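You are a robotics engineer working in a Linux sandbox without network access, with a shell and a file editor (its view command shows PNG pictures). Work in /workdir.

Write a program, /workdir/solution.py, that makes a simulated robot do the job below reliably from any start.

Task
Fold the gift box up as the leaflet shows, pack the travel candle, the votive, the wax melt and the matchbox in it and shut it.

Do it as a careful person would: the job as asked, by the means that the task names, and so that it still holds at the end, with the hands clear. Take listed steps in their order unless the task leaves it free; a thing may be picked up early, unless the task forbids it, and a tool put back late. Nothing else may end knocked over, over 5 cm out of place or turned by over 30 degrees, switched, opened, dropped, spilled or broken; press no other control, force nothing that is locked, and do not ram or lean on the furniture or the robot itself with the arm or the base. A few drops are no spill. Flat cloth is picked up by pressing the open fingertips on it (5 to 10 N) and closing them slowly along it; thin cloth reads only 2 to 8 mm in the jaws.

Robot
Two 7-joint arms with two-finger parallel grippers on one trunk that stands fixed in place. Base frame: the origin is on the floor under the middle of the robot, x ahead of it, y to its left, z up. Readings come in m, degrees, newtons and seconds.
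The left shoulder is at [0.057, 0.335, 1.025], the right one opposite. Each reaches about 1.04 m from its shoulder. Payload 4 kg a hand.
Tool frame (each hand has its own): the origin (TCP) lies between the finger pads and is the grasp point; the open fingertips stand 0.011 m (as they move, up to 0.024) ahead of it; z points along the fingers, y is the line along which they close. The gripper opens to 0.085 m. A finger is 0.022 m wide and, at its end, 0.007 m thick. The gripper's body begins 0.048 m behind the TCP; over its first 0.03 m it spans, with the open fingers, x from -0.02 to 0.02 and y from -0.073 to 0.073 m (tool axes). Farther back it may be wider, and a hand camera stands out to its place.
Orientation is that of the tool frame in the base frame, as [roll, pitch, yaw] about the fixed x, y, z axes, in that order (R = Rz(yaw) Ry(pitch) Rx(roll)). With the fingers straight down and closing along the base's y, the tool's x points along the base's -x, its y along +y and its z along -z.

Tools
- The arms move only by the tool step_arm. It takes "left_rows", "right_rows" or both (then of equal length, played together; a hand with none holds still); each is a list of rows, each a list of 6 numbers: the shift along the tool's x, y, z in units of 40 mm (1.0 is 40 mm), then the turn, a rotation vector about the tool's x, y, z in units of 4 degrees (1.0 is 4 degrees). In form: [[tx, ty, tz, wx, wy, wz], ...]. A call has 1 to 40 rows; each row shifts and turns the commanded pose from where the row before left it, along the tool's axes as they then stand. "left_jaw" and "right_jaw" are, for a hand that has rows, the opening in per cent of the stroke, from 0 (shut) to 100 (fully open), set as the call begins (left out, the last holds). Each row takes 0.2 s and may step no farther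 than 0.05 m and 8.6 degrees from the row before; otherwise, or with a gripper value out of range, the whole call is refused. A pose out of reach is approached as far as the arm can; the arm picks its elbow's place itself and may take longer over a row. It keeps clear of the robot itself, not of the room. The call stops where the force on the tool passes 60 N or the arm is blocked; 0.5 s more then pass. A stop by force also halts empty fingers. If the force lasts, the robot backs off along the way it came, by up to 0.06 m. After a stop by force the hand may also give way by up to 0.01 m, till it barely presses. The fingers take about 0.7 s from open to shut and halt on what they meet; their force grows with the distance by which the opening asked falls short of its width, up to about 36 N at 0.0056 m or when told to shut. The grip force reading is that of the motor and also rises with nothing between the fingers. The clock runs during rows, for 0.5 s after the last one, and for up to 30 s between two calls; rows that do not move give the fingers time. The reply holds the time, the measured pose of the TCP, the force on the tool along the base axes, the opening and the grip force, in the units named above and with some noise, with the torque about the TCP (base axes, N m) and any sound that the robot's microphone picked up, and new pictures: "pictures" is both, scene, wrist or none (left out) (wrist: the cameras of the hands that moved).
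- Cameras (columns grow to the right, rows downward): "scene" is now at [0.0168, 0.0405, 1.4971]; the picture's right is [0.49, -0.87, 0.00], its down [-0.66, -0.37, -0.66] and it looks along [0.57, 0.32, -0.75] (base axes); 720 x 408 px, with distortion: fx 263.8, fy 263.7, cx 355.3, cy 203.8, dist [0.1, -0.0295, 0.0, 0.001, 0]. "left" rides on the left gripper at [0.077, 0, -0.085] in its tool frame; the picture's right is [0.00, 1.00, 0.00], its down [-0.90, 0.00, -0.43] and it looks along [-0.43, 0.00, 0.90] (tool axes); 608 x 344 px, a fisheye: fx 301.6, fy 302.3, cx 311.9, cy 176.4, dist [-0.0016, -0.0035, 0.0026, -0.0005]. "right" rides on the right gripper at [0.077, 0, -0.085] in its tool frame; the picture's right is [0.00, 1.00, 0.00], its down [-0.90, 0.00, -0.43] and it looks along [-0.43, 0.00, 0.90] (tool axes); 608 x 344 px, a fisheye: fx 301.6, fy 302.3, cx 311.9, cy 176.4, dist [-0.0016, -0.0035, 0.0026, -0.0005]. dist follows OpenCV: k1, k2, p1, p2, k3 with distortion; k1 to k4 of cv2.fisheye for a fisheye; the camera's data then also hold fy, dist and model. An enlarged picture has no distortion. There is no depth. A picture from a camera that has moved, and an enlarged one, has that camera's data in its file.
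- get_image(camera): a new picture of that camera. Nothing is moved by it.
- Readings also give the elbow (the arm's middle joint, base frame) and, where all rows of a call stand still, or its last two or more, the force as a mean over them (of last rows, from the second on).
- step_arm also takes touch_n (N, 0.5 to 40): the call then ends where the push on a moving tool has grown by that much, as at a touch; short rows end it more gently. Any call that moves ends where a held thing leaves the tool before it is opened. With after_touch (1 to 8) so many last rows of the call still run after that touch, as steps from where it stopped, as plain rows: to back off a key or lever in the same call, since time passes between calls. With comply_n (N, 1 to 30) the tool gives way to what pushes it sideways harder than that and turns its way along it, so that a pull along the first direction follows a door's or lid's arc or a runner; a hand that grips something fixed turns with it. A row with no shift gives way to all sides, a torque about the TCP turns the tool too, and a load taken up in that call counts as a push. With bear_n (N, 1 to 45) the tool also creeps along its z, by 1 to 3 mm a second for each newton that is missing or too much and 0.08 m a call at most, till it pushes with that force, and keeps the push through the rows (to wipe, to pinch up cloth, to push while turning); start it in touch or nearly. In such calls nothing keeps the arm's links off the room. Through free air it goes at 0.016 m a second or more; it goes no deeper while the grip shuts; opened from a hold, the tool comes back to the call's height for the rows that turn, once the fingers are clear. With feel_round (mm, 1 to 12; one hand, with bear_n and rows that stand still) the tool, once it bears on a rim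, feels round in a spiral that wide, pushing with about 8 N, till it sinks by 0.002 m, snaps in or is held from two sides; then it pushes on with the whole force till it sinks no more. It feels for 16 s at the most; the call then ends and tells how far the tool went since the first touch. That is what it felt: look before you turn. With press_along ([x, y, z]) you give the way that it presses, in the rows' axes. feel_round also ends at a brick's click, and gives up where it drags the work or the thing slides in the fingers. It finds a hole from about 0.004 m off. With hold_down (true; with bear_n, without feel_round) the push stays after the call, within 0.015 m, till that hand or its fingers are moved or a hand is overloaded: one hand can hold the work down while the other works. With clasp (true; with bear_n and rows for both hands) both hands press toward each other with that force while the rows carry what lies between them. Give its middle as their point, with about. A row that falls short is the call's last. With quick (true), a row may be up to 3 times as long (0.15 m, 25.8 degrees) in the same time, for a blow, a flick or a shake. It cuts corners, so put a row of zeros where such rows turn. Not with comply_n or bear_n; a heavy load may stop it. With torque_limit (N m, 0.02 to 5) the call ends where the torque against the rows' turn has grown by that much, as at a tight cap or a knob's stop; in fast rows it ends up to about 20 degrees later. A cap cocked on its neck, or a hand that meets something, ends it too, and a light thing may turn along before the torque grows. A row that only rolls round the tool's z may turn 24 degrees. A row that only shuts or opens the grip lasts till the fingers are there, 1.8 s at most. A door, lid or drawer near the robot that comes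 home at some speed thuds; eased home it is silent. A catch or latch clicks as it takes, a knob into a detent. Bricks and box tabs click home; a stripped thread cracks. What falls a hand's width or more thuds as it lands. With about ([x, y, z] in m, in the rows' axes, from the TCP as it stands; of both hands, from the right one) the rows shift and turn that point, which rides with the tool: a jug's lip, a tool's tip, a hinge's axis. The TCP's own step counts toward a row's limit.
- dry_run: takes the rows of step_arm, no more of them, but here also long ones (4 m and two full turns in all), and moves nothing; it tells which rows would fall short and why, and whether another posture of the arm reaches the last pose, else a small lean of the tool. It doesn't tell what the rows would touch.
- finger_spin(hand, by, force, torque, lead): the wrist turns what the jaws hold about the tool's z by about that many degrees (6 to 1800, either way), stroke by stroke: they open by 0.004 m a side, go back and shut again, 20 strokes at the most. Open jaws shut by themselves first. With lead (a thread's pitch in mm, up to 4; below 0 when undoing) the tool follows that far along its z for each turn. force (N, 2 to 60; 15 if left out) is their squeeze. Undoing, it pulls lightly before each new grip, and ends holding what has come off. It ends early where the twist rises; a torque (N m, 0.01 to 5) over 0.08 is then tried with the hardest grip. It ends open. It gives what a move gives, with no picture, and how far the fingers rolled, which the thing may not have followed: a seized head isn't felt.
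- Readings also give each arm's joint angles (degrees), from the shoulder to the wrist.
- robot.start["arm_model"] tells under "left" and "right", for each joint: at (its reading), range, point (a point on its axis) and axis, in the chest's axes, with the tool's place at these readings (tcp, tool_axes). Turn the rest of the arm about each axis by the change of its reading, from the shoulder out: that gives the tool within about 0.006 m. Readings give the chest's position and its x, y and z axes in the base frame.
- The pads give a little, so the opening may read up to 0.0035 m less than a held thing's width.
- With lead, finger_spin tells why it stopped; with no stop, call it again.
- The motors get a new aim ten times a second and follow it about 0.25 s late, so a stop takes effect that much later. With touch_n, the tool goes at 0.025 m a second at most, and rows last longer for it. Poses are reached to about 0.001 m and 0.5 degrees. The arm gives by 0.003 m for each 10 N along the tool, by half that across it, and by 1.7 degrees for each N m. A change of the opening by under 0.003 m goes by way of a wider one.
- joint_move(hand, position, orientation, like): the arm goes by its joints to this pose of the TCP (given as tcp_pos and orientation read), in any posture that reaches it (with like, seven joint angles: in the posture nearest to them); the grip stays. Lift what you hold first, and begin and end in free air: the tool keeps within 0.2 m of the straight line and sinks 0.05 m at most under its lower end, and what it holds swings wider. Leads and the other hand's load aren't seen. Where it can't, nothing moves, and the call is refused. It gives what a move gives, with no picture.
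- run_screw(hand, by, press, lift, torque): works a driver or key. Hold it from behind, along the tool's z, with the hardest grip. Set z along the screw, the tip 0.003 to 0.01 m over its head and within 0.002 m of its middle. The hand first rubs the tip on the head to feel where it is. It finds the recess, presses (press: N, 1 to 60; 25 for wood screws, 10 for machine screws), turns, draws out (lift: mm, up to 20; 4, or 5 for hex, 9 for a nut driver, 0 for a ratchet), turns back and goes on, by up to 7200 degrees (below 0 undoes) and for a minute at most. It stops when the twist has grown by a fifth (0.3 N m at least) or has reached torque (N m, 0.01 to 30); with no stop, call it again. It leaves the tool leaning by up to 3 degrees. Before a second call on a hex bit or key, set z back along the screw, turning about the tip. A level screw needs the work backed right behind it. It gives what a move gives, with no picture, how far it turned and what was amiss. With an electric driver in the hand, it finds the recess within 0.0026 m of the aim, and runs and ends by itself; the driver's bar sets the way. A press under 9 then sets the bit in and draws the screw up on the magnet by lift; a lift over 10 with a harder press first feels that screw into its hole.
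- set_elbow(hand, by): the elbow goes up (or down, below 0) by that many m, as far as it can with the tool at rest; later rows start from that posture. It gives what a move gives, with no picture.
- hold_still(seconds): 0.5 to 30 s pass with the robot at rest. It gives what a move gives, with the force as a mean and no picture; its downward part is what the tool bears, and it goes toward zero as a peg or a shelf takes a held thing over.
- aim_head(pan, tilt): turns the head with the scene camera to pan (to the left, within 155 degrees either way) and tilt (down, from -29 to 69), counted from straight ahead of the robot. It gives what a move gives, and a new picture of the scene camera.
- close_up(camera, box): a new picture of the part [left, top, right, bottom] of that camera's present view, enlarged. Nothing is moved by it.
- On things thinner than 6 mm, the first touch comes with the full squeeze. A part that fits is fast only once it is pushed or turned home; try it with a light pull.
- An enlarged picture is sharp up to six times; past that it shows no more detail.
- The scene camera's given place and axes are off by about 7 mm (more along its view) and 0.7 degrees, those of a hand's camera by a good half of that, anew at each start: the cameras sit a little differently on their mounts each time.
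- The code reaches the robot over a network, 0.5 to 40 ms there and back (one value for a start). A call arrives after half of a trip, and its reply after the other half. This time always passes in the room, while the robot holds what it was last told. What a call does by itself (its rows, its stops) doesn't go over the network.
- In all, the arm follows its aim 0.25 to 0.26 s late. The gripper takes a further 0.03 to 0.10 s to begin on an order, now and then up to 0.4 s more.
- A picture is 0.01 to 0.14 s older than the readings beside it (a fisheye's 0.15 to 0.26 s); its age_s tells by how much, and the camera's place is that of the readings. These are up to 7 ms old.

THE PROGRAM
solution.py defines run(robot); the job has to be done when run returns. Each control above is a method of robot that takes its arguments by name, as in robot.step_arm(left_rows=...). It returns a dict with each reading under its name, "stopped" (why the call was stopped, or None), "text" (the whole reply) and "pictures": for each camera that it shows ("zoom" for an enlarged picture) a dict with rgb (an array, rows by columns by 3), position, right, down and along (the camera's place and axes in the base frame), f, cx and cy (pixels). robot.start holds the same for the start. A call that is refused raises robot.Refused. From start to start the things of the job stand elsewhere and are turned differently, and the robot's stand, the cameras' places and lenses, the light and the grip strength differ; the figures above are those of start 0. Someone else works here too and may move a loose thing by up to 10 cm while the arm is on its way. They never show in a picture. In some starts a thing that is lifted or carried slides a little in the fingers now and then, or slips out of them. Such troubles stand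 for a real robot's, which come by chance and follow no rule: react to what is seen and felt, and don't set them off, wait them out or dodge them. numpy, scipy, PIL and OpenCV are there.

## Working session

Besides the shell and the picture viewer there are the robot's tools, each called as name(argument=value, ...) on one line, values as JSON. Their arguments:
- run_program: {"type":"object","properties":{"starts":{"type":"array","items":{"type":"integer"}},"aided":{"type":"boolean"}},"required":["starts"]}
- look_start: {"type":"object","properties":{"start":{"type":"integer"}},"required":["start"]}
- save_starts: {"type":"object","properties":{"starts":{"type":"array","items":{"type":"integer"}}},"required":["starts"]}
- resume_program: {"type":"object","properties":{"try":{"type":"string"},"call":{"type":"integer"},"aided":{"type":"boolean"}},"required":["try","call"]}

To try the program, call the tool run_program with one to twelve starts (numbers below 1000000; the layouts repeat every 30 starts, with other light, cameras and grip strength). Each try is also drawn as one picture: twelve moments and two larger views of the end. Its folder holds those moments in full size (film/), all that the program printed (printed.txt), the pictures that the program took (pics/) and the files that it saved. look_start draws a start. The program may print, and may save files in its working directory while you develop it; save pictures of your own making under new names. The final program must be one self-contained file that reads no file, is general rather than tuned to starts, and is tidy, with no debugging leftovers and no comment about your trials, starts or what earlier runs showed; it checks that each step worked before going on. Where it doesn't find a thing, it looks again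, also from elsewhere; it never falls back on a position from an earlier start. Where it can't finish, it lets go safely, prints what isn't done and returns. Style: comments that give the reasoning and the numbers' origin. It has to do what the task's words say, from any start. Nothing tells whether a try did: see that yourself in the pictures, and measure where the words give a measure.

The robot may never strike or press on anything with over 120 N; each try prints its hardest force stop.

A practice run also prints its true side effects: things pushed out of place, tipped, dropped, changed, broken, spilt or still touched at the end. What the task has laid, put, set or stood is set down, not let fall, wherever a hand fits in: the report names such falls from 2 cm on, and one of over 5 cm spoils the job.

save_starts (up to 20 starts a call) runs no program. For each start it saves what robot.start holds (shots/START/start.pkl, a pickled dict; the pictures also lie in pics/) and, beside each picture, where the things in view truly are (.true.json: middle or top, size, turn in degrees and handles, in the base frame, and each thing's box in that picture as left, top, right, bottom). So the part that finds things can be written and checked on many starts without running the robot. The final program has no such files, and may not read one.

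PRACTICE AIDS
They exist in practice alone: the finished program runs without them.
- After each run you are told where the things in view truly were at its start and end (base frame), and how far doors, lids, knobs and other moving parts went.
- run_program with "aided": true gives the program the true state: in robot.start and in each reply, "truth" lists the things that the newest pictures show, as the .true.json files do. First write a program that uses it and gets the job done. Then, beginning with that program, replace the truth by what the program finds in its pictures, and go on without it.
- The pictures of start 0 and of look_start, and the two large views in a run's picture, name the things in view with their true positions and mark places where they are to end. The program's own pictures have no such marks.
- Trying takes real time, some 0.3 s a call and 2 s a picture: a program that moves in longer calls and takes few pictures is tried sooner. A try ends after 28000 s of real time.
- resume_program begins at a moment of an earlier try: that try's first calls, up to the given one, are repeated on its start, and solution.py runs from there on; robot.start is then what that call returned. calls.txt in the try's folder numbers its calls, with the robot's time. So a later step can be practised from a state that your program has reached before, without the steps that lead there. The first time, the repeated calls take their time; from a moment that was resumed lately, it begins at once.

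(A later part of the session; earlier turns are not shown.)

View /workdir/pics/m.png

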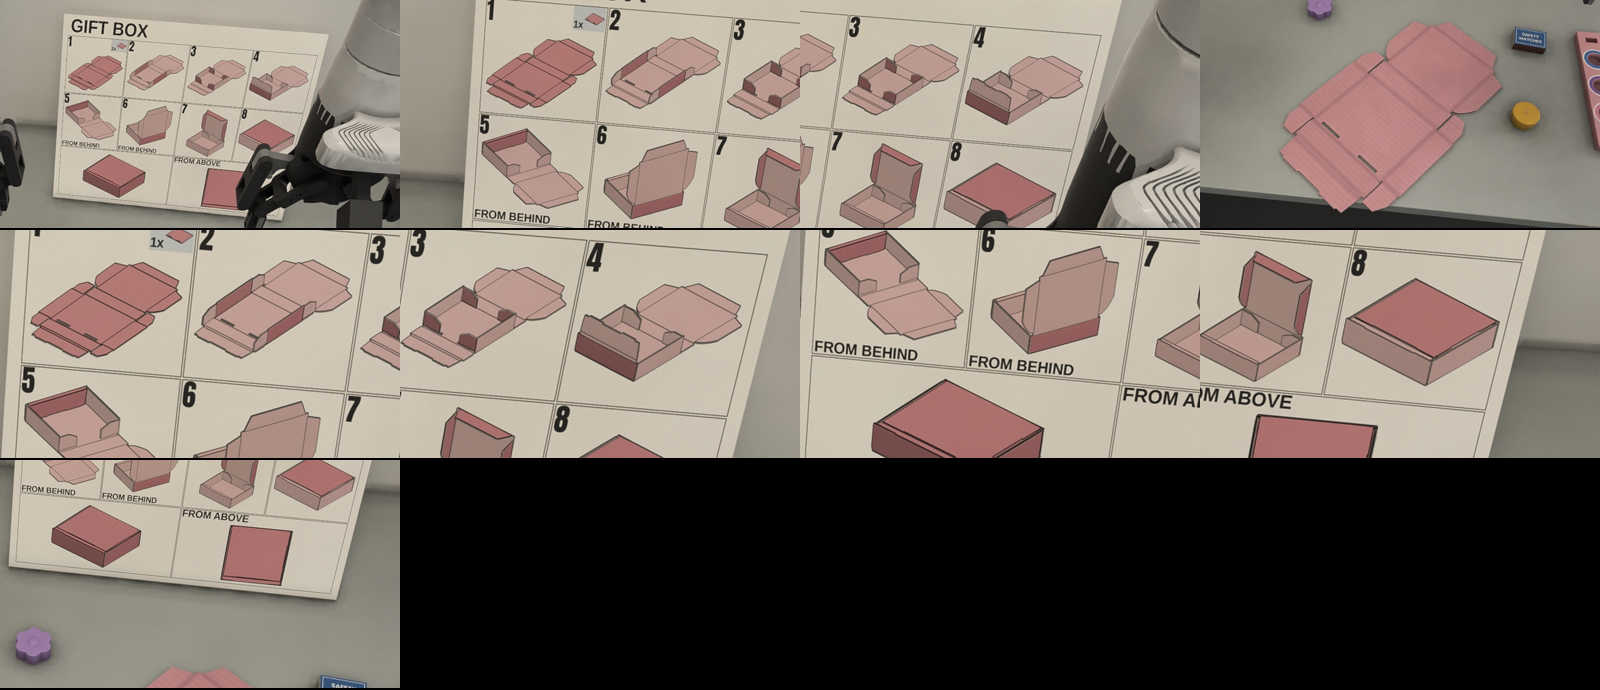

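```bash
cd /workdir && ls && wc -l src/*.py dev.py && cat src/10_*.py src/30_*.py
```

```text
B
L
M
collect.py
colours.py
dev.py
e1.py
e2.py
e3.py
e4.py
ed.py
full.py
kin.py
lib.py
lint.py
mont.py
off.py
pics
runs
shots
solution.py
src
start0
t1.py
t10.py
t2.py
t3.py
t4.py
t5.py
t6.py
t7.py
t8.py
t9.py
top.py
vis.py
x1.py
x2.py
x3.py
   147 src/10_geometry.py
    96 src/20_arms.py
   106 src/30_card.py
   317 src/40_vision.py
   291 src/50_motion.py
   381 src/60_folds.py
   163 src/70_sight.py
   374 src/80_handling.py
   114 src/90_job.py
   114 dev.py
  2103 total
"""Fold the gift box as its leaflet shows, pack the four things in it and shut it.

Lengths are in mm, angles in degrees and forces in N; the robot's metres are converted where they
come in. One hand holds the card down while the other, with shut fingers, folds it. A model of the
card is fitted to the pictures before and after every fold, and a model of the arms picks the hand
and the postures that reach the work without touching anything else.
"""
import itertools
import re

import cv2
import numpy as np
from scipy import ndimage
from scipy.sparse.csgraph import dijkstra
from scipy.spatial import cKDTree
from scipy.spatial.distance import cdist
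from scipy.spatial.transform import Rotation

HANDS = ("left", "right")
EX, EY, UP = np.eye(3)


class Failed(Exception):
    """A step that could not be done."""


class Blocked(Failed):
    """A move that the robot stopped, or could not finish."""


# ---------------------------------------------------------------------------------------------
# Geometry
# ---------------------------------------------------------------------------------------------

def vec(*values):
    return np.array(values, float)


def wrap(angle):
    return (angle + 180) % 360 - 180


def other(hand):
    return HANDS[hand == "left"]


def azimuth(v):
    return np.degrees(np.arctan2(v[..., 1], v[..., 0]))


def toward(angle):
    """The level unit vector with this azimuth."""
    a = np.radians(angle)
    return np.stack([np.cos(a), np.sin(a), 0 * a], -1)


def turn(rotation_vector):
    return Rotation.from_rotvec(np.radians(rotation_vector)).as_matrix()


def turn_about(axis, angle):
    return turn(np.multiply.outer(angle, axis))


def placed(frame, points):
    """Points given in a level frame (x, y, z, yaw), in the base frame."""
    return np.asarray(points, float) @ turn_about(UP, frame[3]).T + frame[:3]


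def local(frame, points):
    return (np.asarray(points, float) - frame[:3]) @ turn_about(UP, frame[3])


def along_outline(corners, spacing):
    """Points evenly spread along a closed polygon."""
    points = []
    for a, b in zip(corners, np.roll(corners, -1, 0)):
        n = max(1, round(np.linalg.norm(b - a) / spacing))
        points.append(a + np.outer((np.arange(n) + 0.5) / n, b - a))
    return np.vstack(points)


# A stance is a hand's pose as six numbers: the fingertips' place; the lean of the hand from the
# upright, as a level vector in degrees; and the azimuth of its camera side. A straight line
# between two stances never takes the wrist the long way round.

def stance(tip, camera, tilt=0.0, lean=0.0):
    return np.r_[tip, tilt * toward(lean)[:2], camera].astype(float)


def stances(tips, camera, tilt=0.0, lean=0.0):
    return np.array([stance(tip, camera, tilt, lean) for tip in tips])


def moved(pose, shift):
    return pose + np.r_[shift, 0, 0, 0]


def stances_placed(frame, poses):
    out = np.array(poses, float)
    out[..., :3] = placed(frame, out[..., :3])
    out[..., 3:5] = out[..., 3:5] @ turn_about(UP, frame[3])[:2, :2].T
    out[..., 5] += frame[3]
    return out


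def leaning(lean):
    return turn(np.stack([-lean[..., 1], lean[..., 0], 0 * lean[..., 0]], -1))


def tip_length(opening):
    """From the TCP to the fingertips: 11 mm when open, 24 when shut, on a 57.5 mm link's arc."""
    return np.sqrt(57.5 ** 2 - (opening / 2 - 5.7) ** 2) - 33


def tool_pose(pose, opening):
    """The TCP and the tool's axes of stances."""
    axes = leaning(pose[..., 3:5]) @ turn_about(UP, pose[..., 5]) * [1, -1, -1]
    return pose[..., :3] - axes[..., 2] * tip_length(opening), axes


def stance_of(tcp, axes, opening):
    z = axes[:, 2]
    lean = np.degrees(np.arccos(np.clip(-z[2], -1, 1))) * toward(azimuth(-z))[:2]
    return np.r_[tcp + z * tip_length(opening), lean, azimuth(leaning(lean).T @ axes[:, 0])]


def step_counts(way, step, turn_step):
    """How many steps of at most this size each leg of a way takes."""
    legs = np.diff(way, axis=0)
    steps = np.maximum(np.linalg.norm(legs[:, :3], axis=1) / step,
                       np.linalg.norm(legs[:, 3:], axis=1) / turn_step)
    return np.maximum(1, np.ceil(steps - 1e-6)).astype(int)


def subdivided(way, counts):
    """The stances after each step, without the first."""
    return np.vstack([np.linspace(a, b, n + 1)[1:] for a, b, n in zip(way, way[1:], counts)])


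def sampled(way, step=25, turn_step=10):
    way = np.array(way, float)
    if len(way) == 1:
        return way
    return np.vstack([way[:1], subdivided(way, step_counts(way, step, turn_step))])


# ---------------------------------------------------------------------------------------------
# The card
# ---------------------------------------------------------------------------------------------

# The flat blank in its own frame: the origin under the middle of the base, y toward the lid,
# z up. Measured in hand-camera pictures laid flat onto the table's plane.
THICK = 3.0
SIDE_HINGE, SIDE_EDGE, EAR_HINGE = 71.5, 106.2, 60.7
FRONT_HINGE, TOP_HINGE, INNER_HINGE, INNER_EDGE = -64.0, -99.2, -105.9, -138.2
BACK_HINGE, LID_HINGE, FLAP_HINGE, FLAP_EDGE = 64.2, 99.1, 217.3, 243.8
WING_HINGE, WING_EDGE = 67.0, 93.5
WALL_HEIGHT = 38.0
SIDE_NAME = {-1: "left", 1: "right"}


def symmetric(*right_half):
    return list(right_half) + [(-x, y) for x, y in right_half[::-1]]


def card_panels():
    """Each panel's parent, a point on its hinge, the way it extends from there, and its outline."""
    panels = {
        "base": (None, (0, 0), (0, 1), symmetric((SIDE_HINGE, FRONT_HINGE), (SIDE_HINGE, BACK_HINGE))),
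        "front": ("base", (0, FRONT_HINGE), (0, -1), symmetric((SIDE_HINGE, FRONT_HINGE), (SIDE_HINGE, TOP_HINGE))),
        "top": ("front", (0, TOP_HINGE), (0, -1), symmetric((68, TOP_HINGE), (68, INNER_HINGE))),
        "inner": ("top", (0, INNER_HINGE), (0, -1),
                  symmetric((68, INNER_HINGE), (65.2, INNER_EDGE), (57.5, INNER_EDGE), (53.5, -141.2),
                            (25, -141.2), (20.5, INNER_EDGE))),
        "back": ("base", (0, BACK_HINGE), (0, 1), symmetric((SIDE_HINGE, BACK_HINGE), (SIDE_HINGE, LID_HINGE))),
        "lid": ("back", (0, LID_HINGE), (0, 1), symmetric((WING_HINGE, LID_HINGE), (WING_HINGE, FLAP_HINGE))),
        "flap": ("lid", (0, FLAP_HINGE), (0, 1), symmetric((62, FLAP_HINGE), (50.5, FLAP_EDGE))),
    }
    wall = [(SIDE_HINGE, -EAR_HINGE), (SIDE_EDGE, -EAR_HINGE), (SIDE_EDGE, EAR_HINGE), (SIDE_HINGE, EAR_HINGE)]
    ear = [(74.5, EAR_HINGE), (104.1, EAR_HINGE), (104.1, 84), (94.3, 103.8), (74.5, 103.8)]
    wing = [(WING_HINGE, 105), (76, 109.3), (86, 120.5), (WING_EDGE, 135), (WING_EDGE, 200.3), (WING_HINGE, 210.7)]
    for sx, name in SIDE_NAME.items():
        panels[f"{name} side"] = ("base", (sx * SIDE_HINGE, 0), (sx, 0), np.multiply(wall, (sx, 1)))
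        panels[f"{name} wing"] = ("lid", (sx * WING_HINGE, 0), (sx, 0), np.multiply(wing, (sx, 1)))
        for sy, end in ((-1, "front"), (1, "back")):
            panels[f"{name} {end} ear"] = (f"{name} side", (0, sy * EAR_HINGE), (0, sy), np.multiply(ear, (sx, sy)))
    return {name: (parent, vec(*hinge, THICK / 2), np.cross(vec(*out, 0), UP),
                   np.c_[outline, np.zeros(len(outline))])
            for name, (parent, hinge, out, outline) in panels.items()}


PANELS = card_panels()


def panel_cover(outline, spacing=9):
    """Points that cover a panel, for clearances."""
    low, high = outline.min(0), outline.max(0)
    contour = outline[:, :2].astype(np.float32)
    grid = [(x, y, 0) for x in np.arange(low[0], high[0], spacing) for y in np.arange(low[1], high[1], spacing)
            if cv2.pointPolygonTest(contour, (x, y), False) > 0]
    return np.vstack([along_outline(outline, spacing), outline] + grid) + UP * THICK / 2


PANEL_COVER = {name: panel_cover(panel[3]) for name, panel in PANELS.items()}


class Card:
    """The box as it lies: x, y, the table's height z, yaw, and each hinge's angle by its panel's name.

    The angle of "base" is the body's tilt, which is below 0 when its front is off the table.
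    """

    def __init__(self, values):
        self.values = {**dict.fromkeys(PANELS, 0.0), **values}

    def __getitem__(self, name):
        return self.values[name]

    def changed(self, values):
        return Card({**self.values, **values})

    def frame(self):
        return vec(self["x"], self["y"], self["z"], self["yaw"])

    def maps(self):
        """For each panel, the rotation and shift that take its flat points to the base frame."""
        turns = turn(np.array([panel[2] * self[name] for name, panel in PANELS.items()]))
        maps = {None: (turn_about(UP, self["yaw"]), self.frame()[:3])}
        for (name, (parent, hinge, _, _)), fold in zip(PANELS.items(), turns):
            axes, shift = maps[parent]
            maps[name] = (axes @ fold, shift + axes @ (hinge - fold @ hinge))
        del maps[None]
        lowest = min((PANELS[name][3] @ maps[name][0][2] + maps[name][1][2]).min() for name in ("base", "lid"))
        return {name: (axes, shift + UP * (self["z"] - lowest)) for name, (axes, shift) in maps.items()}

    def lid_frame(self):
        """The level frame in which the lid has its flat coordinates, were it pressed to the table."""
        axes, shift = self.maps()["lid"]
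        hinge = axes @ (EY * LID_HINGE) + shift - toward(self["yaw"] + 90) * LID_HINGE
        return vec(hinge[0], hinge[1], self["z"], self["yaw"])

    def points(self, names=PANELS):
        maps = self.maps()
        return np.vstack([PANEL_COVER[name] @ maps[name][0].T + maps[name][1] for name in names])


def lid_point(back, lid, distance):
    """(y, z) in the box's frame of a point in the lid's plane, that far from the lid's hinge."""
    wall = (LID_HINGE - BACK_HINGE) * toward(back) + distance * toward(back + lid)
    return vec(BACK_HINGE + wall[0], THICK / 2 + wall[1])
```

```bash
cd /workdir && cat src/50_*.py
```

```text
# ---------------------------------------------------------------------------------------------
# Moving the arms
# ---------------------------------------------------------------------------------------------

STROKE = 85.0
ROW_SHIFT, ROW_TURN, ROWS_PER_CALL = 40.0, 4.0, 40  # step_arm's units and its longest call
# A row may go 50 mm and 8.6 degrees; a leaning hand's rows come out up to a sixth over their stances'.
FAST_STEP, FAST_TURN = 42.0, 7.2
AMPLE, HOPELESS = 16.0, -100.0  # margins beyond which more, or less, makes no difference


class Arms:
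    """Sends ways of stances to the robot and keeps track of the poses that it aims at."""

    def __init__(self, robot):
        self.robot = robot
        self.reading = robot.start
        self.opening = {hand: min(self.width(hand), STROKE) for hand in HANDS}
        self.aim = {hand: self.measured(hand) for hand in HANDS}

    def measured(self, hand):
        axes = Rotation.from_euler("xyz", self.reading[f"{hand}_orientation"], degrees=True).as_matrix()
        return vec(*self.reading[f"{hand}_tcp_pos"]) * 1000, axes

    def width(self, hand):
        return self.reading[f"{hand}_gripper_width"] * 1000

    def force(self, hand):
        return vec(*self.reading.get(f"{hand}_mean force", self.reading[f"{hand}_wrist_force"]))

    def elbow(self, hand):
        return vec(*self.reading[f"{hand}_elbow"]) * 1000

    def tip(self, hand):
        tcp, axes = self.measured(hand)
        return tcp + axes[:, 2] * tip_length(self.width(hand))

    def spheres(self, hand):
        tcp, axes = self.measured(hand)
        return arm_spheres(hand, tcp[None], axes[None], self.width(hand), self.elbow(hand)[None])[0]

    def stance(self, hand, opening=None):
        pose = stance_of(*self.aim[hand], self.opening[hand] if opening is None else opening)
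        return unwound(hand, pose, self.reading[f"{hand}_joint angles"][6])

    def resync(self, *hands):
        """Aim where the hands are. In free air this drops the offset that a push has left behind."""
        for hand in hands:
            self.aim[hand] = self.measured(hand)

    def move(self, ways, openings=None, step=30.0, wait=0, **options):
        """Play a list of stances for each hand given; True if a touch ended it early."""
        self.opening.update(openings or {})
        tracks = {}
        for hand, way in ways.items():
            way = np.vstack([self.stance(hand), way])
            way[1:, 5] += wrap(way[1, 5] - way[0, 5]) - (way[1, 5] - way[0, 5])
            tracks[hand] = subdivided(way, step_counts(way, step, FAST_TURN))
        count = max(map(len, tracks.values())) + wait
        tracks = {hand: track[np.minimum(np.arange(count), len(track) - 1)] for hand, track in tracks.items()}
        arguments = {f"{hand}_jaw": 100 * width / STROKE for hand, width in (openings or {}).items()}
        for first in range(0, count, ROWS_PER_CALL):
            for hand, track in tracks.items():
                tcp, axes = tool_pose(track[first:first + ROWS_PER_CALL], self.opening[hand])
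                back = np.concatenate([self.aim[hand][1][None], axes[:-1]]).transpose(0, 2, 1)
                shifts = (back @ np.diff(np.vstack([self.aim[hand][0], tcp]), axis=0)[:, :, None])[:, :, 0]
                turns = Rotation.from_matrix(back @ axes).as_rotvec(degrees=True)
                arguments[f"{hand}_rows"] = np.hstack([shifts / ROW_SHIFT, turns / ROW_TURN]).round(6).tolist()
                self.aim[hand] = (tcp[-1], axes[-1])
            self.reading = self.robot.step_arm(**arguments, **options)
            stopped = self.reading["stopped"] or ""
            if stopped or "out of reach" in self.reading["text"]:
                self.resync(*ways)
                if "touch_n" in options and "changed" in stopped:
                    return True
                if "held thing left" not in stopped:
                    raise Blocked(stopped or "a pose was out of reach")
                # Card that was only pressed counts as held too. The way is clear either way, and
                # whoever carries a thing checks the grip at its end.
                row = min(first + int(re.search(r"row (\d+)", stopped).group(1)), count - 1)
                return self.move({hand: track[row:] for hand, track in tracks.items()}, step=step + 3, **options)
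            if "bear_n" in options:  # a bearing tool creeps by itself, so only its reading tells where it is
                self.aim.update({hand: (self.measured(hand)[0], self.aim[hand][1]) for hand in ways})
        return False

    def go(self, hand, way, opening=None, **options):
        return self.move({hand: way}, None if opening is None else {hand: opening}, **options)

    def shift(self, hand, by, opening=None, **options):
        return self.go(hand, moved(self.stance(hand, opening), by), opening, **options)

    def grip(self, hand, opening, wait=3):
        self.shift(hand, 0 * UP, opening, wait=wait)

    def touch(self, hand, by, force=3):
        """Go slowly until something is felt; False if nothing was."""
        return self.shift(hand, by, step=2, touch_n=force)

    def bear(self, hand, direction, force, by=0 * UP, **options):
        """Push that hard in a direction of the base frame."""
        along = (direction @ self.aim[hand][1]).tolist()
        self.shift(hand, by, bear_n=force, press_along=along, **options)

    def lift(self, hand, by=55):
        """Go up by that much. After a push the first part of the way only unloads the arm, so it may take two goes."""
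        height = self.tip(hand)[2] + by
        for _ in range(2):
            if self.tip(hand)[2] < height - 6:
                self.shift(hand, UP * (height - self.tip(hand)[2]), step=20)
                self.resync(hand)

    def level_elbow(self, hand, tolerance=90):
        """Bring the elbow back up if it has swung away from where the plans expect it."""
        tcp, axes = self.measured(hand)
        expected = joint_angles(hand, tcp[None], axes[None])[1][0]
        if np.linalg.norm(expected - self.elbow(hand)) > tolerance:
            self.reading = self.robot.set_elbow(hand=hand, by=0.3)
            self.resync(hand)


def way_through(poses, is_clear):
    """A way from the first stance to the second by any of the others. Legs are tested only when needed."""
    rows = np.maximum(cdist(poses[:, :3], poses[:, :3]) / FAST_STEP, cdist(poses[:, 3:], poses[:, 3:]) / FAST_TURN)
    cost = rows ** 2 + 0.1  # short legs between clear stances are the likeliest to be clear
    passed = set()
    for _ in range(150):
        before, path = dijkstra(cost, indices=1, return_predecessors=True)[1], [0]
        while path[-1] > 1 or len(path) == 1:
            path.append(before[path[-1]])
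        if path[-1] != 1:
            return None
        for leg in set(zip(path, path[1:])) - passed:
            if is_clear(poses[list(leg)]):
                passed.add(leg)
            else:
                cost[leg] = cost[leg[::-1]] = np.inf
        if passed.issuperset(zip(path, path[1:])):
            way = [0]
            while way[-1] != 1:
                way.append(next(i for i in path[::-1] if (way[-1], i) in passed or is_clear(poses[[way[-1], i]])))
            return poses[way]
    return None


class Planner:
    """Finds postures and ways that keep the arms off each other and off what is on the table."""

    def __init__(self, arms, table, points):
        self.arms, self.table = arms, table
        self.points = points
        self.tree = cKDTree(points)

    def including(self, *points):
        return Planner(self.arms, self.table, np.vstack([self.points, *points]))

    def room_gap(self, spheres):
        bulk = spheres[..., FINGER_SPHERES:, :]
        return np.minimum(point_gap(spheres, self.tree), (bulk[..., 2] - bulk[..., 3]).min(-1) - self.table)

    def clearance_test(self, hand, ends, opening, others, load):
        """A test for stances: are they in reach and 10 mm from everything, or near an end of the way that isn't?"""
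        def margins(poses):
            spare, spheres, _ = postures(hand, poses, opening)
            gaps = [spare + 16, self.room_gap(spheres), sphere_gap(spheres, others) - 8]
            if load is not None:
                gaps.append(self.tree.query(poses[:, None, :3] + load, distance_upper_bound=60)[0].min(1) + 6)
            return np.array(gaps)

        def test(poses):
            needed = (at_ends[:, None] + 0.15 * cdist(poses[:, :3], ends[:, :3])).min(2)
            return (margins(poses) >= np.minimum(needed, 12) - 2).all(0)

        at_ends = margins(ends)
        return test

    def route(self, hand, start, goal, opening, others, load=None):
        """A clear way: straight, over a height, or through seeded random stances. None if there is none."""
        ends = np.array([start, goal])
        test = self.clearance_test(hand, ends, opening, others, load)
        random = np.random.default_rng(0)
        # A load stays low if it can, so that it can't fall far.
        for height in (110, 200, 340) if load is None else (0, 110, 200):
            above = np.array([moved(pose, UP * max(self.table + height - pose[2], 0)) for pose in ends])
            for way in (ends, np.array([start, *above, goal])):
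                if test(sampled(way)).all():
                    return way
            if load is not None or height > 300:
                scatter = (130, 130, 0, 25, 25, 40) if load is None else (130, 130, 0, 0, 0, 20)
                poses = start + random.uniform(-0.3, 1.3, (500, 6)).clip(0, 1) * (goal - start)
                poses += random.normal(0, scatter, (500, 6)) * random.uniform(0, 1, (500, 1))
                poses[:, 2] = random.uniform(ends[:, 2].min(), above[:, 2].max(), 500)
                way = way_through(np.vstack([ends, above, poses[test(poses)][:200]]), lambda leg: test(sampled(leg)).all())
                if way is not None:
                    return way
        return None

    def parking_stance(self, hand, busy):
        """An upright stance on the arm's own side, well above the work and away from some spheres."""
        arms, side = self.arms, MIRROR[hand][1]
        poses = np.array([stance((x, y * side, self.table + z), 0)
                          for z in (220, 320) for x, y in ((400, 470), (280, 480), (340, 620), (200, 740))])
        spare, spheres, _ = postures(hand, poses)
        margins = np.min([4 * spare + 20, self.room_gap(spheres), sphere_gap(spheres, busy) - 40], 0)
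        poses = poses[np.argsort(-np.minimum(margins, 40), kind="stable")]
        for pose in poses:
            if self.route(hand, arms.stance(hand), unwound(hand, pose), arms.opening[hand], arms.spheres(other(hand))) is not None:
                return pose
        return poses[0]

    def park(self, hand):
        self.travel({hand: self.parking_stance(hand, self.arms.spheres(other(hand)))})

    def legs(self, order, openings, load):
        """The ways for moves made one after the other, or None if one of them isn't clear."""
        here = {hand: self.arms.stance(hand, openings[hand]) for hand in HANDS}
        bulk = {hand: self.arms.spheres(hand) for hand in HANDS}
        legs = []
        for hand, goal in order:
            goal = unwound(hand, goal)
            there = postures(hand, goal, openings[hand])[1][0]
            if sphere_gap(there, bulk[other(hand)]) < -5:
                return None
            way = self.route(hand, here[hand], goal, openings[hand], bulk[other(hand)], load.get(hand))
            if way is None:
                return None
            legs.append((hand, way))
            here[hand], bulk[hand] = goal, there
        return legs

    def can_overlap(self, legs, openings):
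        """Whether two arms' ways stay apart when they are played together, row for row."""
        tracks = [sampled(way, FAST_STEP, FAST_TURN) for _, way in legs]
        rows = np.arange(max(map(len, tracks)))
        a, b = (postures(hand, track[np.minimum(rows, len(track) - 1)], openings[hand])[1]
                for (hand, _), track in zip(legs, tracks))
        gaps = np.array([sphere_gap(one, two) for one, two in zip(a, b)])
        return gaps.min() >= min(25, gaps[0] - 1, gaps[-1] - 1)

    def orders(self, goals, stay):
        """The orders in which hands can go to their goals: directly, and then with arms stepping aside first."""
        direct = [list(order) for order in itertools.permutations(goals.items())]
        yield from direct
        busy = {hand: np.vstack([self.arms.spheres(hand), *postures(hand, goals.get(hand, self.arms.stance(hand)))[1]]) for hand in HANDS}
        parks = [(hand, self.parking_stance(hand, busy[other(hand)])) for hand in HANDS if hand not in stay]
        yield from (list(first) + order for count in (1, 2) for first in itertools.permutations(parks, count)
                    for order in direct if first[-1][0] != order[0][0])

    def travel(self, goals, openings=None, load=None, stay=()):
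        """Take hands through free air to stances."""
        self.arms.resync(*goals)
        widths = {**self.arms.opening, **(openings or {})}
        legs = next(filter(None, (self.legs(order, widths, load or {}) for order in self.orders(goals, stay))), None)
        if legs is None:
            raise Failed("found no free way for the arms")
        together = len(legs) == 2 and self.can_overlap(legs, widths)
        for group in [legs] if together else [[leg] for leg in legs]:
            ways = {hand: sampled(way, FAST_STEP, FAST_TURN)[1:] for hand, way in group}
            jaws = {hand: width for hand, width in (openings or {}).items() if hand in ways}
            self.arms.move(ways, jaws, step=FAST_STEP + 3, wait=1)
            self.arms.resync(*ways)
            for hand in ways:
                self.arms.level_elbow(hand)

    def sweep(self, hand, way, opening=0.0):
        """The margin of a worker's way, and the spheres that it sweeps.

        A margin counts mm of clearance or half degrees at a joint, whichever are fewer.
        """
        spare, spheres, joints = postures(hand, sampled(way, 35, 25), opening)
        if spare.min() < -20 or np.abs(np.diff(joints[:, 6])).max(initial=0) > 180:
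            return HOPELESS, spheres
        return min(2 * spare.min(), self.room_gap(spheres).min(), AMPLE), spheres

    def best_stance(self, hand, poses, busy, opening=0.0):
        """The margin and the best of some stances beside the spheres of the other arm."""
        spare, spheres, _ = postures(hand, poses, opening)
        # Of equally free stances: the most upright, which slips least, and the nearest.
        change = wrap(poses[:, 3:] - self.arms.stance(hand)[3:])
        effort = 0.08 * np.linalg.norm(poses[:, 3:5], axis=1) + 0.01 * np.linalg.norm(change, axis=1)
        margins = np.minimum(2 * spare, AMPLE)
        order = np.argsort(effort - margins)
        best, best_score = order[0], -np.inf
        for part in np.array_split(order, len(order) // 40 + 1):
            if margins[part[0]] - effort[part[0]] <= best_score:
                break
            gaps = np.minimum(self.room_gap(spheres[part]), sphere_gap(spheres[part], busy) - 5)
            margins[part] = np.minimum(margins[part], gaps)
            pick = part[np.argmax(margins[part] - effort[part])]
            if margins[pick] - effort[pick] > best_score:
                best, best_score = pick, margins[pick] - effort[pick]
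        return margins[best], poses[best]
```

```bash
cd /workdir && cat src/60_*.py
```

```text
# ---------------------------------------------------------------------------------------------
# The folds as ways of the fingertips
# ---------------------------------------------------------------------------------------------
# A crease springs back by about half of its deepest bend, so a panel that is to stand upright is
# first laid right over. Shut fingers are 22 mm wide on their flat sides, and 14 mm thick at the
# bevelled end. The flat side lifts a cut edge by friction; the bevel would press it down.

HALF_WIDTH, HALF_THICK = 11.0, 7.0
HOVER = 70.0  # the fingertips' height between steps, well over the 38 mm walls


def profile(points, camera, x=0.0, tilt=0.0):
    """Stances from (y, z) points in one upright plane; the hand leans toward +y."""
    return stances([(x, y, z) for y, z in points], camera, tilt, 90)


def pressing_stances(spots, tilts, leans=range(0, 360, 20), cameras=range(0, 360, 30)):
    """Stances in which the lowest corner or edge of the shut fingertips is on one of the spots."""
    poses = np.array([stance(*choice) for choice in itertools.product(spots, cameras, tilts, leans)])
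    axes = tool_pose(poses, 0)[1]
    poses[:, :3] += (axes[:, :, :2] * (np.tanh(6 * axes[:, 2:, :2]) * (HALF_WIDTH, HALF_THICK))).sum(2)
    return poses


def clear_of_card(poses, states):
    """Those stances whose hand stays off the card's raised panels in all of these states."""
    points = np.vstack([Card(dict(state, x=0, y=0, z=0, yaw=0)).points() for state in states])
    tcp, axes = tool_pose(poses, 0)
    model = hand_spheres(0)
    centres = tcp[:, None] + model[:, :3] @ axes.transpose(0, 2, 1)
    gaps = cKDTree(points[points[:, 2] > 8]).query(centres)[0] - model[:, 3]
    return poses[(gaps.min(1) > 4) & ((centres[:, :, 2] - model[:, 3])[:, FINGER_SPHERES:].min(1) > 20)]


SIDES_UP = {f"{side} side": 90 for side in SIDE_NAME.values()}
EARS_IN = {name: 90 for name in PANELS if name.endswith("ear")}
TRAY = {**SIDES_UP, **EARS_IN, "front": 90, "top": 87, "inner": 92}
LID_READY = {**TRAY, "flap": 88, "left wing": 88, "right wing": 88}
LID_PANELS = ("back", "lid", "flap", "left wing", "right wing")


class Worker:
    """The hand that folds. Its ways are given in the fold's frame."""

    def __init__(self, scene, hand, frame, camera):
        self.scene, self.arms, self.hand, self.frame, self.camera = scene, scene.arms, hand, frame, camera

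    def go(self, way, opening=None, **options):
        return self.arms.go(self.hand, stances_placed(self.frame, way), opening, **options)

    def relax(self):
        self.arms.resync(self.hand)

    def lift_edge(self, hinge, length, push, top, camera, half=HALF_WIDTH):
        """Press against a flat panel's cut edge and take it along its arc, up to that angle.

        hinge is a frame whose y points out along the panel. The finger slides in on the table, as
        the edge is only 3 mm high.
        """
        arms, hand = self.arms, self.hand
        inward = toward(self.frame[3] + hinge[3] - 90)
        self.go(stances(placed(hinge, [(0, length + half + 5, z) for z in (50, 6)]), camera), wait=1)
        arms.touch(hand, -UP * 12)
        arms.bear(hand, -UP, 2, inward * 5, step=1, wait=1)
        arms.bear(hand, inward, push, wait=6)
        start = arms.stance(hand)
        arms.go(hand, [moved(start, inward * (length * (1 - np.cos(a)) + 1) + UP * length * np.sin(a))
                       for a in np.radians(np.arange(5, top + 1, 5))])


class Fold:
    """A step for two hands, in the box's frame.

    ways are the worker's whole ways, by the azimuth of its camera. holds are the stances from which
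    the other hand can hold the card down. presses are that hand's second stances, if it needs any.
    result holds the angles that the step should leave, sprung those that a failure leaves, and least
    those that count as done.
    """

    opening = 0.0
    force = 28.0  # the holder's push; with the table's friction it outweighs the worker's 18 N
    presses = None
    sprung = {}

    def frame(self, card):
        return card.frame()

    def low_points(self, height=10):
        """Where the worker's fingertips come down below that height."""
        way = sampled(next(iter(self.ways.values())))
        return way[way[:, 2] < height, :3]

    def done(self, card):
        return all(card[name] >= angle for name, angle in self.least.items())

    def plan(self, planner, frame, caution=0.0):
        """The margin, the worker, its camera's azimuth and the holder's stance that suit best.

        caution asks for more room between the arms.
        """
        best = (HOPELESS, None, None, None)
        sweeps = [(*planner.sweep(hand, stances_placed(frame, way), self.opening), hand, camera)
                  for hand in HANDS for camera, way in self.ways.items()]
        for margin, busy, hand, camera in sorted(sweeps, key=lambda sweep: -sweep[0]):
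            if margin > best[0]:
                busy = busy + (0, 0, 0, caution)
                beside, hold = planner.best_stance(other(hand), stances_placed(frame, self.holds), busy)
                margin = min(margin, beside + caution / 2)
            if margin > best[0] and self.presses is not None:
                margin = min(margin, planner.best_stance(other(hand), stances_placed(frame, self.presses), busy[-1])[0])
            if margin > best[0]:
                best = (margin, hand, camera, hold)
        return best


class Crease(Fold):
    """Lift a panel by its edge, get under it and lay it right over."""

    def __init__(self, name, length, push, spots, state):
        self.name, self.length, self.push = name, length, push
        self.task = f"fold up the {name}"
        self.result, self.least = {name: 86}, {name: 60}
        _, hinge, axis, outline = PANELS[name]
        middle = hinge + axis * ((outline.mean(0) - hinge) @ axis)
        self.hinge = vec(*middle[:2], 0, azimuth(np.cross(UP, axis)) - 90)
        # Places of the finger's inner corner. Let go, the lifted panel stays some 25 degrees up. The
        # corner then runs round the hinge on the panel's outer face, 6.5 mm from its edge.
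        radius = length - 6.5
        self.back_off = [(length + 4, 18), (length + 0.7 * push + 4, 6)]
        self.under = [(length + 2, 3), (length - 4, 5), (0.55 * length, 0.42 * length), (0.2 * length, 0.58 * length)]
        self.over = [self.on_face(angle, radius) for angle in (100, 115, 130, 145, 160, 170)]
        self.away = [self.on_face(angle, radius + more) for angle, more in ((150, 4), (120, 12), (100, 22))]
        self.hover = (length + 5, HOVER)
        points = [self.hover, (length + 20, 0), self.over[2], self.over[-1]]
        self.ways = {self.hinge[3] + side: self.stances(points, self.hinge[3] + side) for side in (90, -90)}
        states = [{**state, name: angle} for angle in (90, 130, 170)]
        self.holds = clear_of_card(pressing_stances(spots, (20, 28, 36)), states)

    def frame(self, card):
        return card.lid_frame() if self.name in LID_PANELS else card.frame()

    @staticmethod
    def on_face(angle, radius):
        return (radius * toward(angle) + THICK / 2 * toward(angle - 90))[:2] + (0, THICK / 2)

    def stances(self, corners, camera):
        """From places of the finger's inner corner, as distances out from the hinge and up."""
        return stances(placed(self.hinge, [(0, out + HALF_WIDTH, z) for out, z in corners]), camera)

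    def work(self, worker):
        camera = worker.camera
        if worker.scene.card[self.name] < 20:
            worker.lift_edge(self.hinge, self.length, self.push, 50, camera)
            worker.go(self.stances(self.back_off, camera), step=10)
            worker.relax()
        else:
            worker.go(self.stances(self.back_off, camera), step=20)
        worker.go(self.stances(self.under + self.over, camera), step=6)
        worker.arms.bear(worker.hand, -UP, 20, wait=3)
        worker.go(self.stances(self.away + [self.hover], camera), step=14)


def side_crease(sx):
    """The ears meet the flat card when their wall is laid over. That stops it early and bends them outward."""
    name = SIDE_NAME[sx]
    fold = Crease(f"{name} side", SIDE_EDGE - SIDE_HINGE, 14, [(-30 * sx, y, THICK) for y in (-25, 0, 25)], SIDES_UP)
    fold.result = {f"{name} side": 81, f"{name} front ear": -25, f"{name} back ear": -25}
    return fold


def wing_crease(sx):
    return Crease(f"{SIDE_NAME[sx]} wing", WING_EDGE - WING_HINGE, 18, [(-25 * sx, y, THICK) for y in (140, 170)], LID_READY)


def flap_crease():
    return Crease("flap", FLAP_EDGE - FLAP_HINGE, 18, [(x, 140, THICK) for x in (-25, 0, 25)], TRAY)


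class Ears(Fold):
    """Sweep the two ears of a standing side wall round, and pinch them flat against its inside.

    Only the full bend leaves an ear square. One that overhangs the back wall's crease jams that wall.
    """

    opening = 44.0

    def __init__(self, sx):
        self.sx = sx
        self.task = f"turn in the {SIDE_NAME[sx]} ears"
        self.names = {sy: f"{SIDE_NAME[sx]} {end} ear" for sy, end in ((-1, "front"), (1, "back"))}
        self.result, self.least = dict.fromkeys(self.names.values(), 88), dict.fromkeys(self.names.values(), 72)
        outline = [(115, 0, HOVER), (115, 58, 8), (74, 97, 7), (52, 84, 9), (74, 0, 9)]
        points = [(sx * x, sy * y, z) for sy in (-1, 1) for x, y, z in outline]
        self.ways = {camera: stances(points, camera) for camera in (-90, 90)}
        holds = pressing_stances([(-32 * sx, 0, THICK)], (20, 28, 36))
        self.holds = clear_of_card(holds, [{**SIDES_UP, **EARS_IN}])

    def work(self, worker):
        def go(points, opening=None, **options):
            worker.go(stances(np.multiply(points, (self.sx, sy, 1)), worker.camera), opening, **options)

        # An arc of 36 mm round the ear's hinge, high enough to clear the flat card.
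        angles = vec(-68, -48, -30, -14, 0, 11, 22, 35, 50)
        radii = np.interp(angles, (-68, -48, 0, 35), (39, 36, 35.5, 37))
        arc = vec(74, EAR_HINGE, 7) + radii[:, None] * toward(90 + angles)
        for sy, name in self.names.items():
            if worker.scene.card[name] < self.least[name]:
                go([(115, 56, 52), (115, 58, 8)], 0, step=25)
                go(arc, step=14)
                # The open fingers pass to either side of the wall, and the inner one takes the ear along.
                go([(74, 84, 9)], self.opening, step=8, wait=1)
                go([(74, 40, 9)], step=8)
                go([(69.5, 38, 9)], 4, step=2, wait=2)
                go([(74, 40, 9)], self.opening, step=2)
                go([(74, 80, 9), (74, 80, 52)], step=14)
        go([(90, 40, HOVER)], 0)


class Front(Fold):
    """Raise the front wall, roll the inner wall over it, pinch the two together and press the tabs home."""

    task = "fold the front wall over and lock it"
    result, least = {"front": 89, "top": 87, "inner": 92, **dict.fromkeys([*SIDES_UP, "left front ear", "right front ear"], 89)}, {"front": 75}
    sprung = {"front": 52, "top": 35, "inner": 68}
    opening = 8.0
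    # Places of the finger's inner corner. The inner wall is lifted first and then pushed on, which
    # raises the front wall too and ends with the inner wall hanging into the box.
    back_off = [(-133, 32), (-148, 20), (-148, 5)]
    roll = [(-132, 5), (-125, 15), (-114, 31), (-100, 44), (-88, 51), (-73, 56), (-58, 57), (-45, 54),
            (-40, 48), (-38, 42), (-38, 37)]
    # A wall that has sprung back is already curled, and lower.
    roll_again = [(-125, 25), (-110, 8), (-100, 20), (-88, 28), (-74, 36), (-60, 45), (-45, 45), (-38, 41), (-38, 37)]

    def __init__(self):
        points = [(-155, HOVER), (-160, 5), (-100, 50), (-49, 37)]
        # The hand rolls with its flat side and then turns a quarter, to close across the wall.
        self.ways = {(camera, camera + quarter): np.vstack([profile(points, camera), self.spun([(-47, 37), (-60, 12)], camera + quarter)])
                     for camera in (-90, 90) for quarter in (90, -90)}
        spots = [(x, y, THICK) for x, y in ((-18, 36), (0, 38), (18, 36))]
        self.holds = clear_of_card(pressing_stances(spots, (20, 28, 36)), [TRAY])
        # The presser lays its 22 mm edge across the wall's ridge; a corner would slide off it.
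        self.presses = np.vstack([pressing_stances([(54 * sx, -57, WALL_HEIGHT)], (30, 36, 42), [lean], (lean - 90, lean + 90))
                                  for sx in (-1, 1) for lean in 90 - 90 * sx + vec(-30, -15, 0, 15, 30)])

    @staticmethod
    def spun(points, camera):
        """Stances for the pinch. They lie off the middle, toward the camera, to leave room for the presser."""
        return profile(points, camera, 28 * toward(camera)[0])

    def work(self, worker):
        camera, spun = worker.camera
        card = worker.scene.card
        bend = card["front"] + card["top"] + card["inner"]
        if bend < 20:
            worker.lift_edge(vec(0, -102, 0, 180), 37, 10, 70, camera)
            worker.go(profile(np.subtract(self.back_off, (HALF_WIDTH, 0)), camera), step=12)
            worker.relax()
        elif bend < 120:
            worker.go(profile(np.subtract(self.back_off[1:], (HALF_WIDTH, 0)), camera), step=20)
        for p in (self.roll if bend < 120 else self.roll_again):
            worker.go(profile(np.subtract([p], (HALF_WIDTH, 0)), camera), step=8)
        worker.go(self.spun([(-47, 37)], spun))
        worker.go(self.spun([(-53, 37), (-53, 15)], spun), 30, step=4, wait=1)
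        worker.go(self.spun([(-60.7, 12)], spun), self.opening, step=3, wait=3)
        self.press_home(worker)
        worker.arms.grip(worker.hand, 30, wait=2)
        worker.go(self.spun([(-60.7, HOVER)], spun), step=20)

    def press_home(self, worker):
        """The other hand presses on the wall's top until the tabs click into their slots."""
        arms, presser = worker.arms, other(worker.hand)
        arms.lift(presser, HOVER - 10)
        planner = worker.scene.planner(worker.scene.card.changed(self.result))
        pose = worker.scene.planner().best_stance(presser, stances_placed(worker.frame, self.presses), arms.spheres(worker.hand))[1]
        planner.travel({presser: moved(pose, UP * 22)}, stay=[worker.hand])
        arms.touch(presser, -UP * 26)
        for force in (18, 32, 44):
            arms.bear(presser, -UP, force, wait=6)
        arms.lift(presser, 40)


LID_TILT = 40.0  # a hand that leans back this far gets its fingertip under the lid, and its body stays clear


def behind_lid(back, lid, distance):
    """(y, z) of leaning fingertips that touch the lid's outer face that far from its hinge."""
    angle = back + lid
    reach = THICK / 2 + HALF_WIDTH * abs(np.sin(np.radians(angle - 180 + LID_TILT)))
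    return lid_point(back, lid, distance) + reach * toward(angle - 90)[:2]


def leaning_way(points, camera):
    return profile(points, camera, tilt=LID_TILT)


def get_under_lid(worker, length):
    """Bring the leaning fingertips behind the end of a lid of that length, first lifting one that lies too low."""
    card, camera, end = worker.scene.card, worker.camera, LID_HINGE + length
    if lid_point(card["back"], card["lid"], length)[1] < 24:
        worker.lift_edge(vec(0, 85, 0, 0), end - 85, 6, 45, camera)
        worker.go(profile([(end - 25, 100), (end + 5, 65), (end + 25, 45)], camera), step=15)
        worker.relax()
    worker.go(leaning_way([(end + 22, 45), (end + 22, 10)], camera), step=20)


class Back(Fold):
    """Push the lid up from behind, and then the back wall itself against the ears."""

    task = "raise the back wall"
    result, least = {"back": 47, "lid": 24}, {"back": 30}
    sprung = {"back": 5, "lid": 15}
    # The fingertip stays near the lid's end until the lid is steeper than the hand.
    rise = [(222, 10)] + [behind_lid(*place) for place in ((12, 10, 116), (28, 18, 116), (42, 26, 110), (52, 34, 90), (62, 38, 55))]
    wall = [behind_lid(75, 32, 20), (BACK_HINGE + 10, 24)]

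    def __init__(self):
        self.ways = {camera: np.vstack([profile([(262, HOVER), (262, 0), (210, 110)], camera),
                                        leaning_way([(266, 10), *self.rise[1::2], self.wall[-1], (230, 150)], camera)])
                     for camera in (-90, 90)}
        states = [{**TRAY, "back": back, "lid": lid} for back, lid in ((10, 50), (45, 45), (60, 45), (90, 25))]
        spots = [(x, y, THICK) for x in (-25, 0, 25) for y in (-20, -6, 8)]
        self.holds = clear_of_card(pressing_stances(spots, (20, 28, 36)), states)

    def work(self, worker):
        get_under_lid(worker, FLAP_EDGE - LID_HINGE)
        worker.go(leaning_way(self.rise + self.wall, worker.camera), step=12, wait=2)
        worker.go(leaning_way(self.wall[:1] + self.rise[:1:-1] + [(230, 150)], worker.camera), step=16)


class LayBack(Fold):
    """Lay the lid back on the table, where its flap and wings can be creased.

    The back wall does not stay up by itself until the lid is shut.
    """

    task = "lay the lid back"
    result, least = {"back": 7, "lid": 4}, {"back": 0, "lid": 0}
    arc = [(70, 205), (70, 150)] + [(BACK_HINGE, 4) + (radius * toward(angle))[:2] - (HALF_WIDTH, 0) for angle, radius in
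                                    ((80, 130), (60, 130), (45, 132), (30, 134), (15, 136), (0, 136))]

    def __init__(self):
        self.ways = {camera: profile(self.arc[::2] + [(190, 3), (120, 3)], camera) for camera in (-90, 0, 180)}
        spots = [(x, y, THICK) for x in (-25, 0, 25) for y in (-12, 8)]
        self.holds = clear_of_card(pressing_stances(spots, (20, 28, 36)), [{**TRAY, **Back.result}])

    def done(self, card):
        return card["back"] + card["lid"] < 30

    def work(self, worker):
        worker.go(profile(self.arc + [(180, 22), (120, 30)], worker.camera), step=15)
        worker.go(profile([(120, 2)], worker.camera), step=6, wait=2)
        worker.go(profile([(130, HOVER + 10)], worker.camera), step=20)


class Shut(Fold):
    """Push the lid over from behind, while the other hand stands on the front wall as a shoehorn for the flap."""

    task = "shut the lid"
    result, least = {"back": 89, "lid": 90}, {"back": 75, "lid": 78}
    sprung = {"back": 48, "lid": 48}
    force = 20.0
    rise = [(200, 10)] + [behind_lid(*place) for place in ((15, 8, 90), (30, 15, 90), (45, 25, 80), (58, 32, 58), (72, 38, 50))]
    over = [behind_lid(*place) for place in ((84, 45, 52), (88, 55, 55), (88, 65, 58), (88, 74, 60), (88, 82, 62))]

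    def __init__(self):
        self.ways = {camera: np.vstack([profile([(240, HOVER), (240, 0), (190, 95)], camera),
                                        leaning_way([(240, 10), *self.rise[1::2], *self.over[::2]], camera)])
                     for camera in (-90, 90)}
        self.holds = np.array([stance((x, -64, WALL_HEIGHT), -90, tilt, lean)
                               for x in (-25, 0, 25) for tilt, lean in ((18, -90), (22, -120), (22, -60))])

    def work(self, worker):
        arms, camera = worker.arms, worker.camera
        get_under_lid(worker, FLAP_HINGE - LID_HINGE)
        worker.go(leaning_way(self.rise, camera), step=12)
        for place in self.over:
            worker.go(leaning_way([place], camera), step=6)
        arms.lift(other(worker.hand), 45)
        worker.go(leaning_way([behind_lid(90, 90, 66)], camera), step=3)
        arms.bear(worker.hand, -UP, 20, wait=6)
        arms.lift(worker.hand, 60)
```

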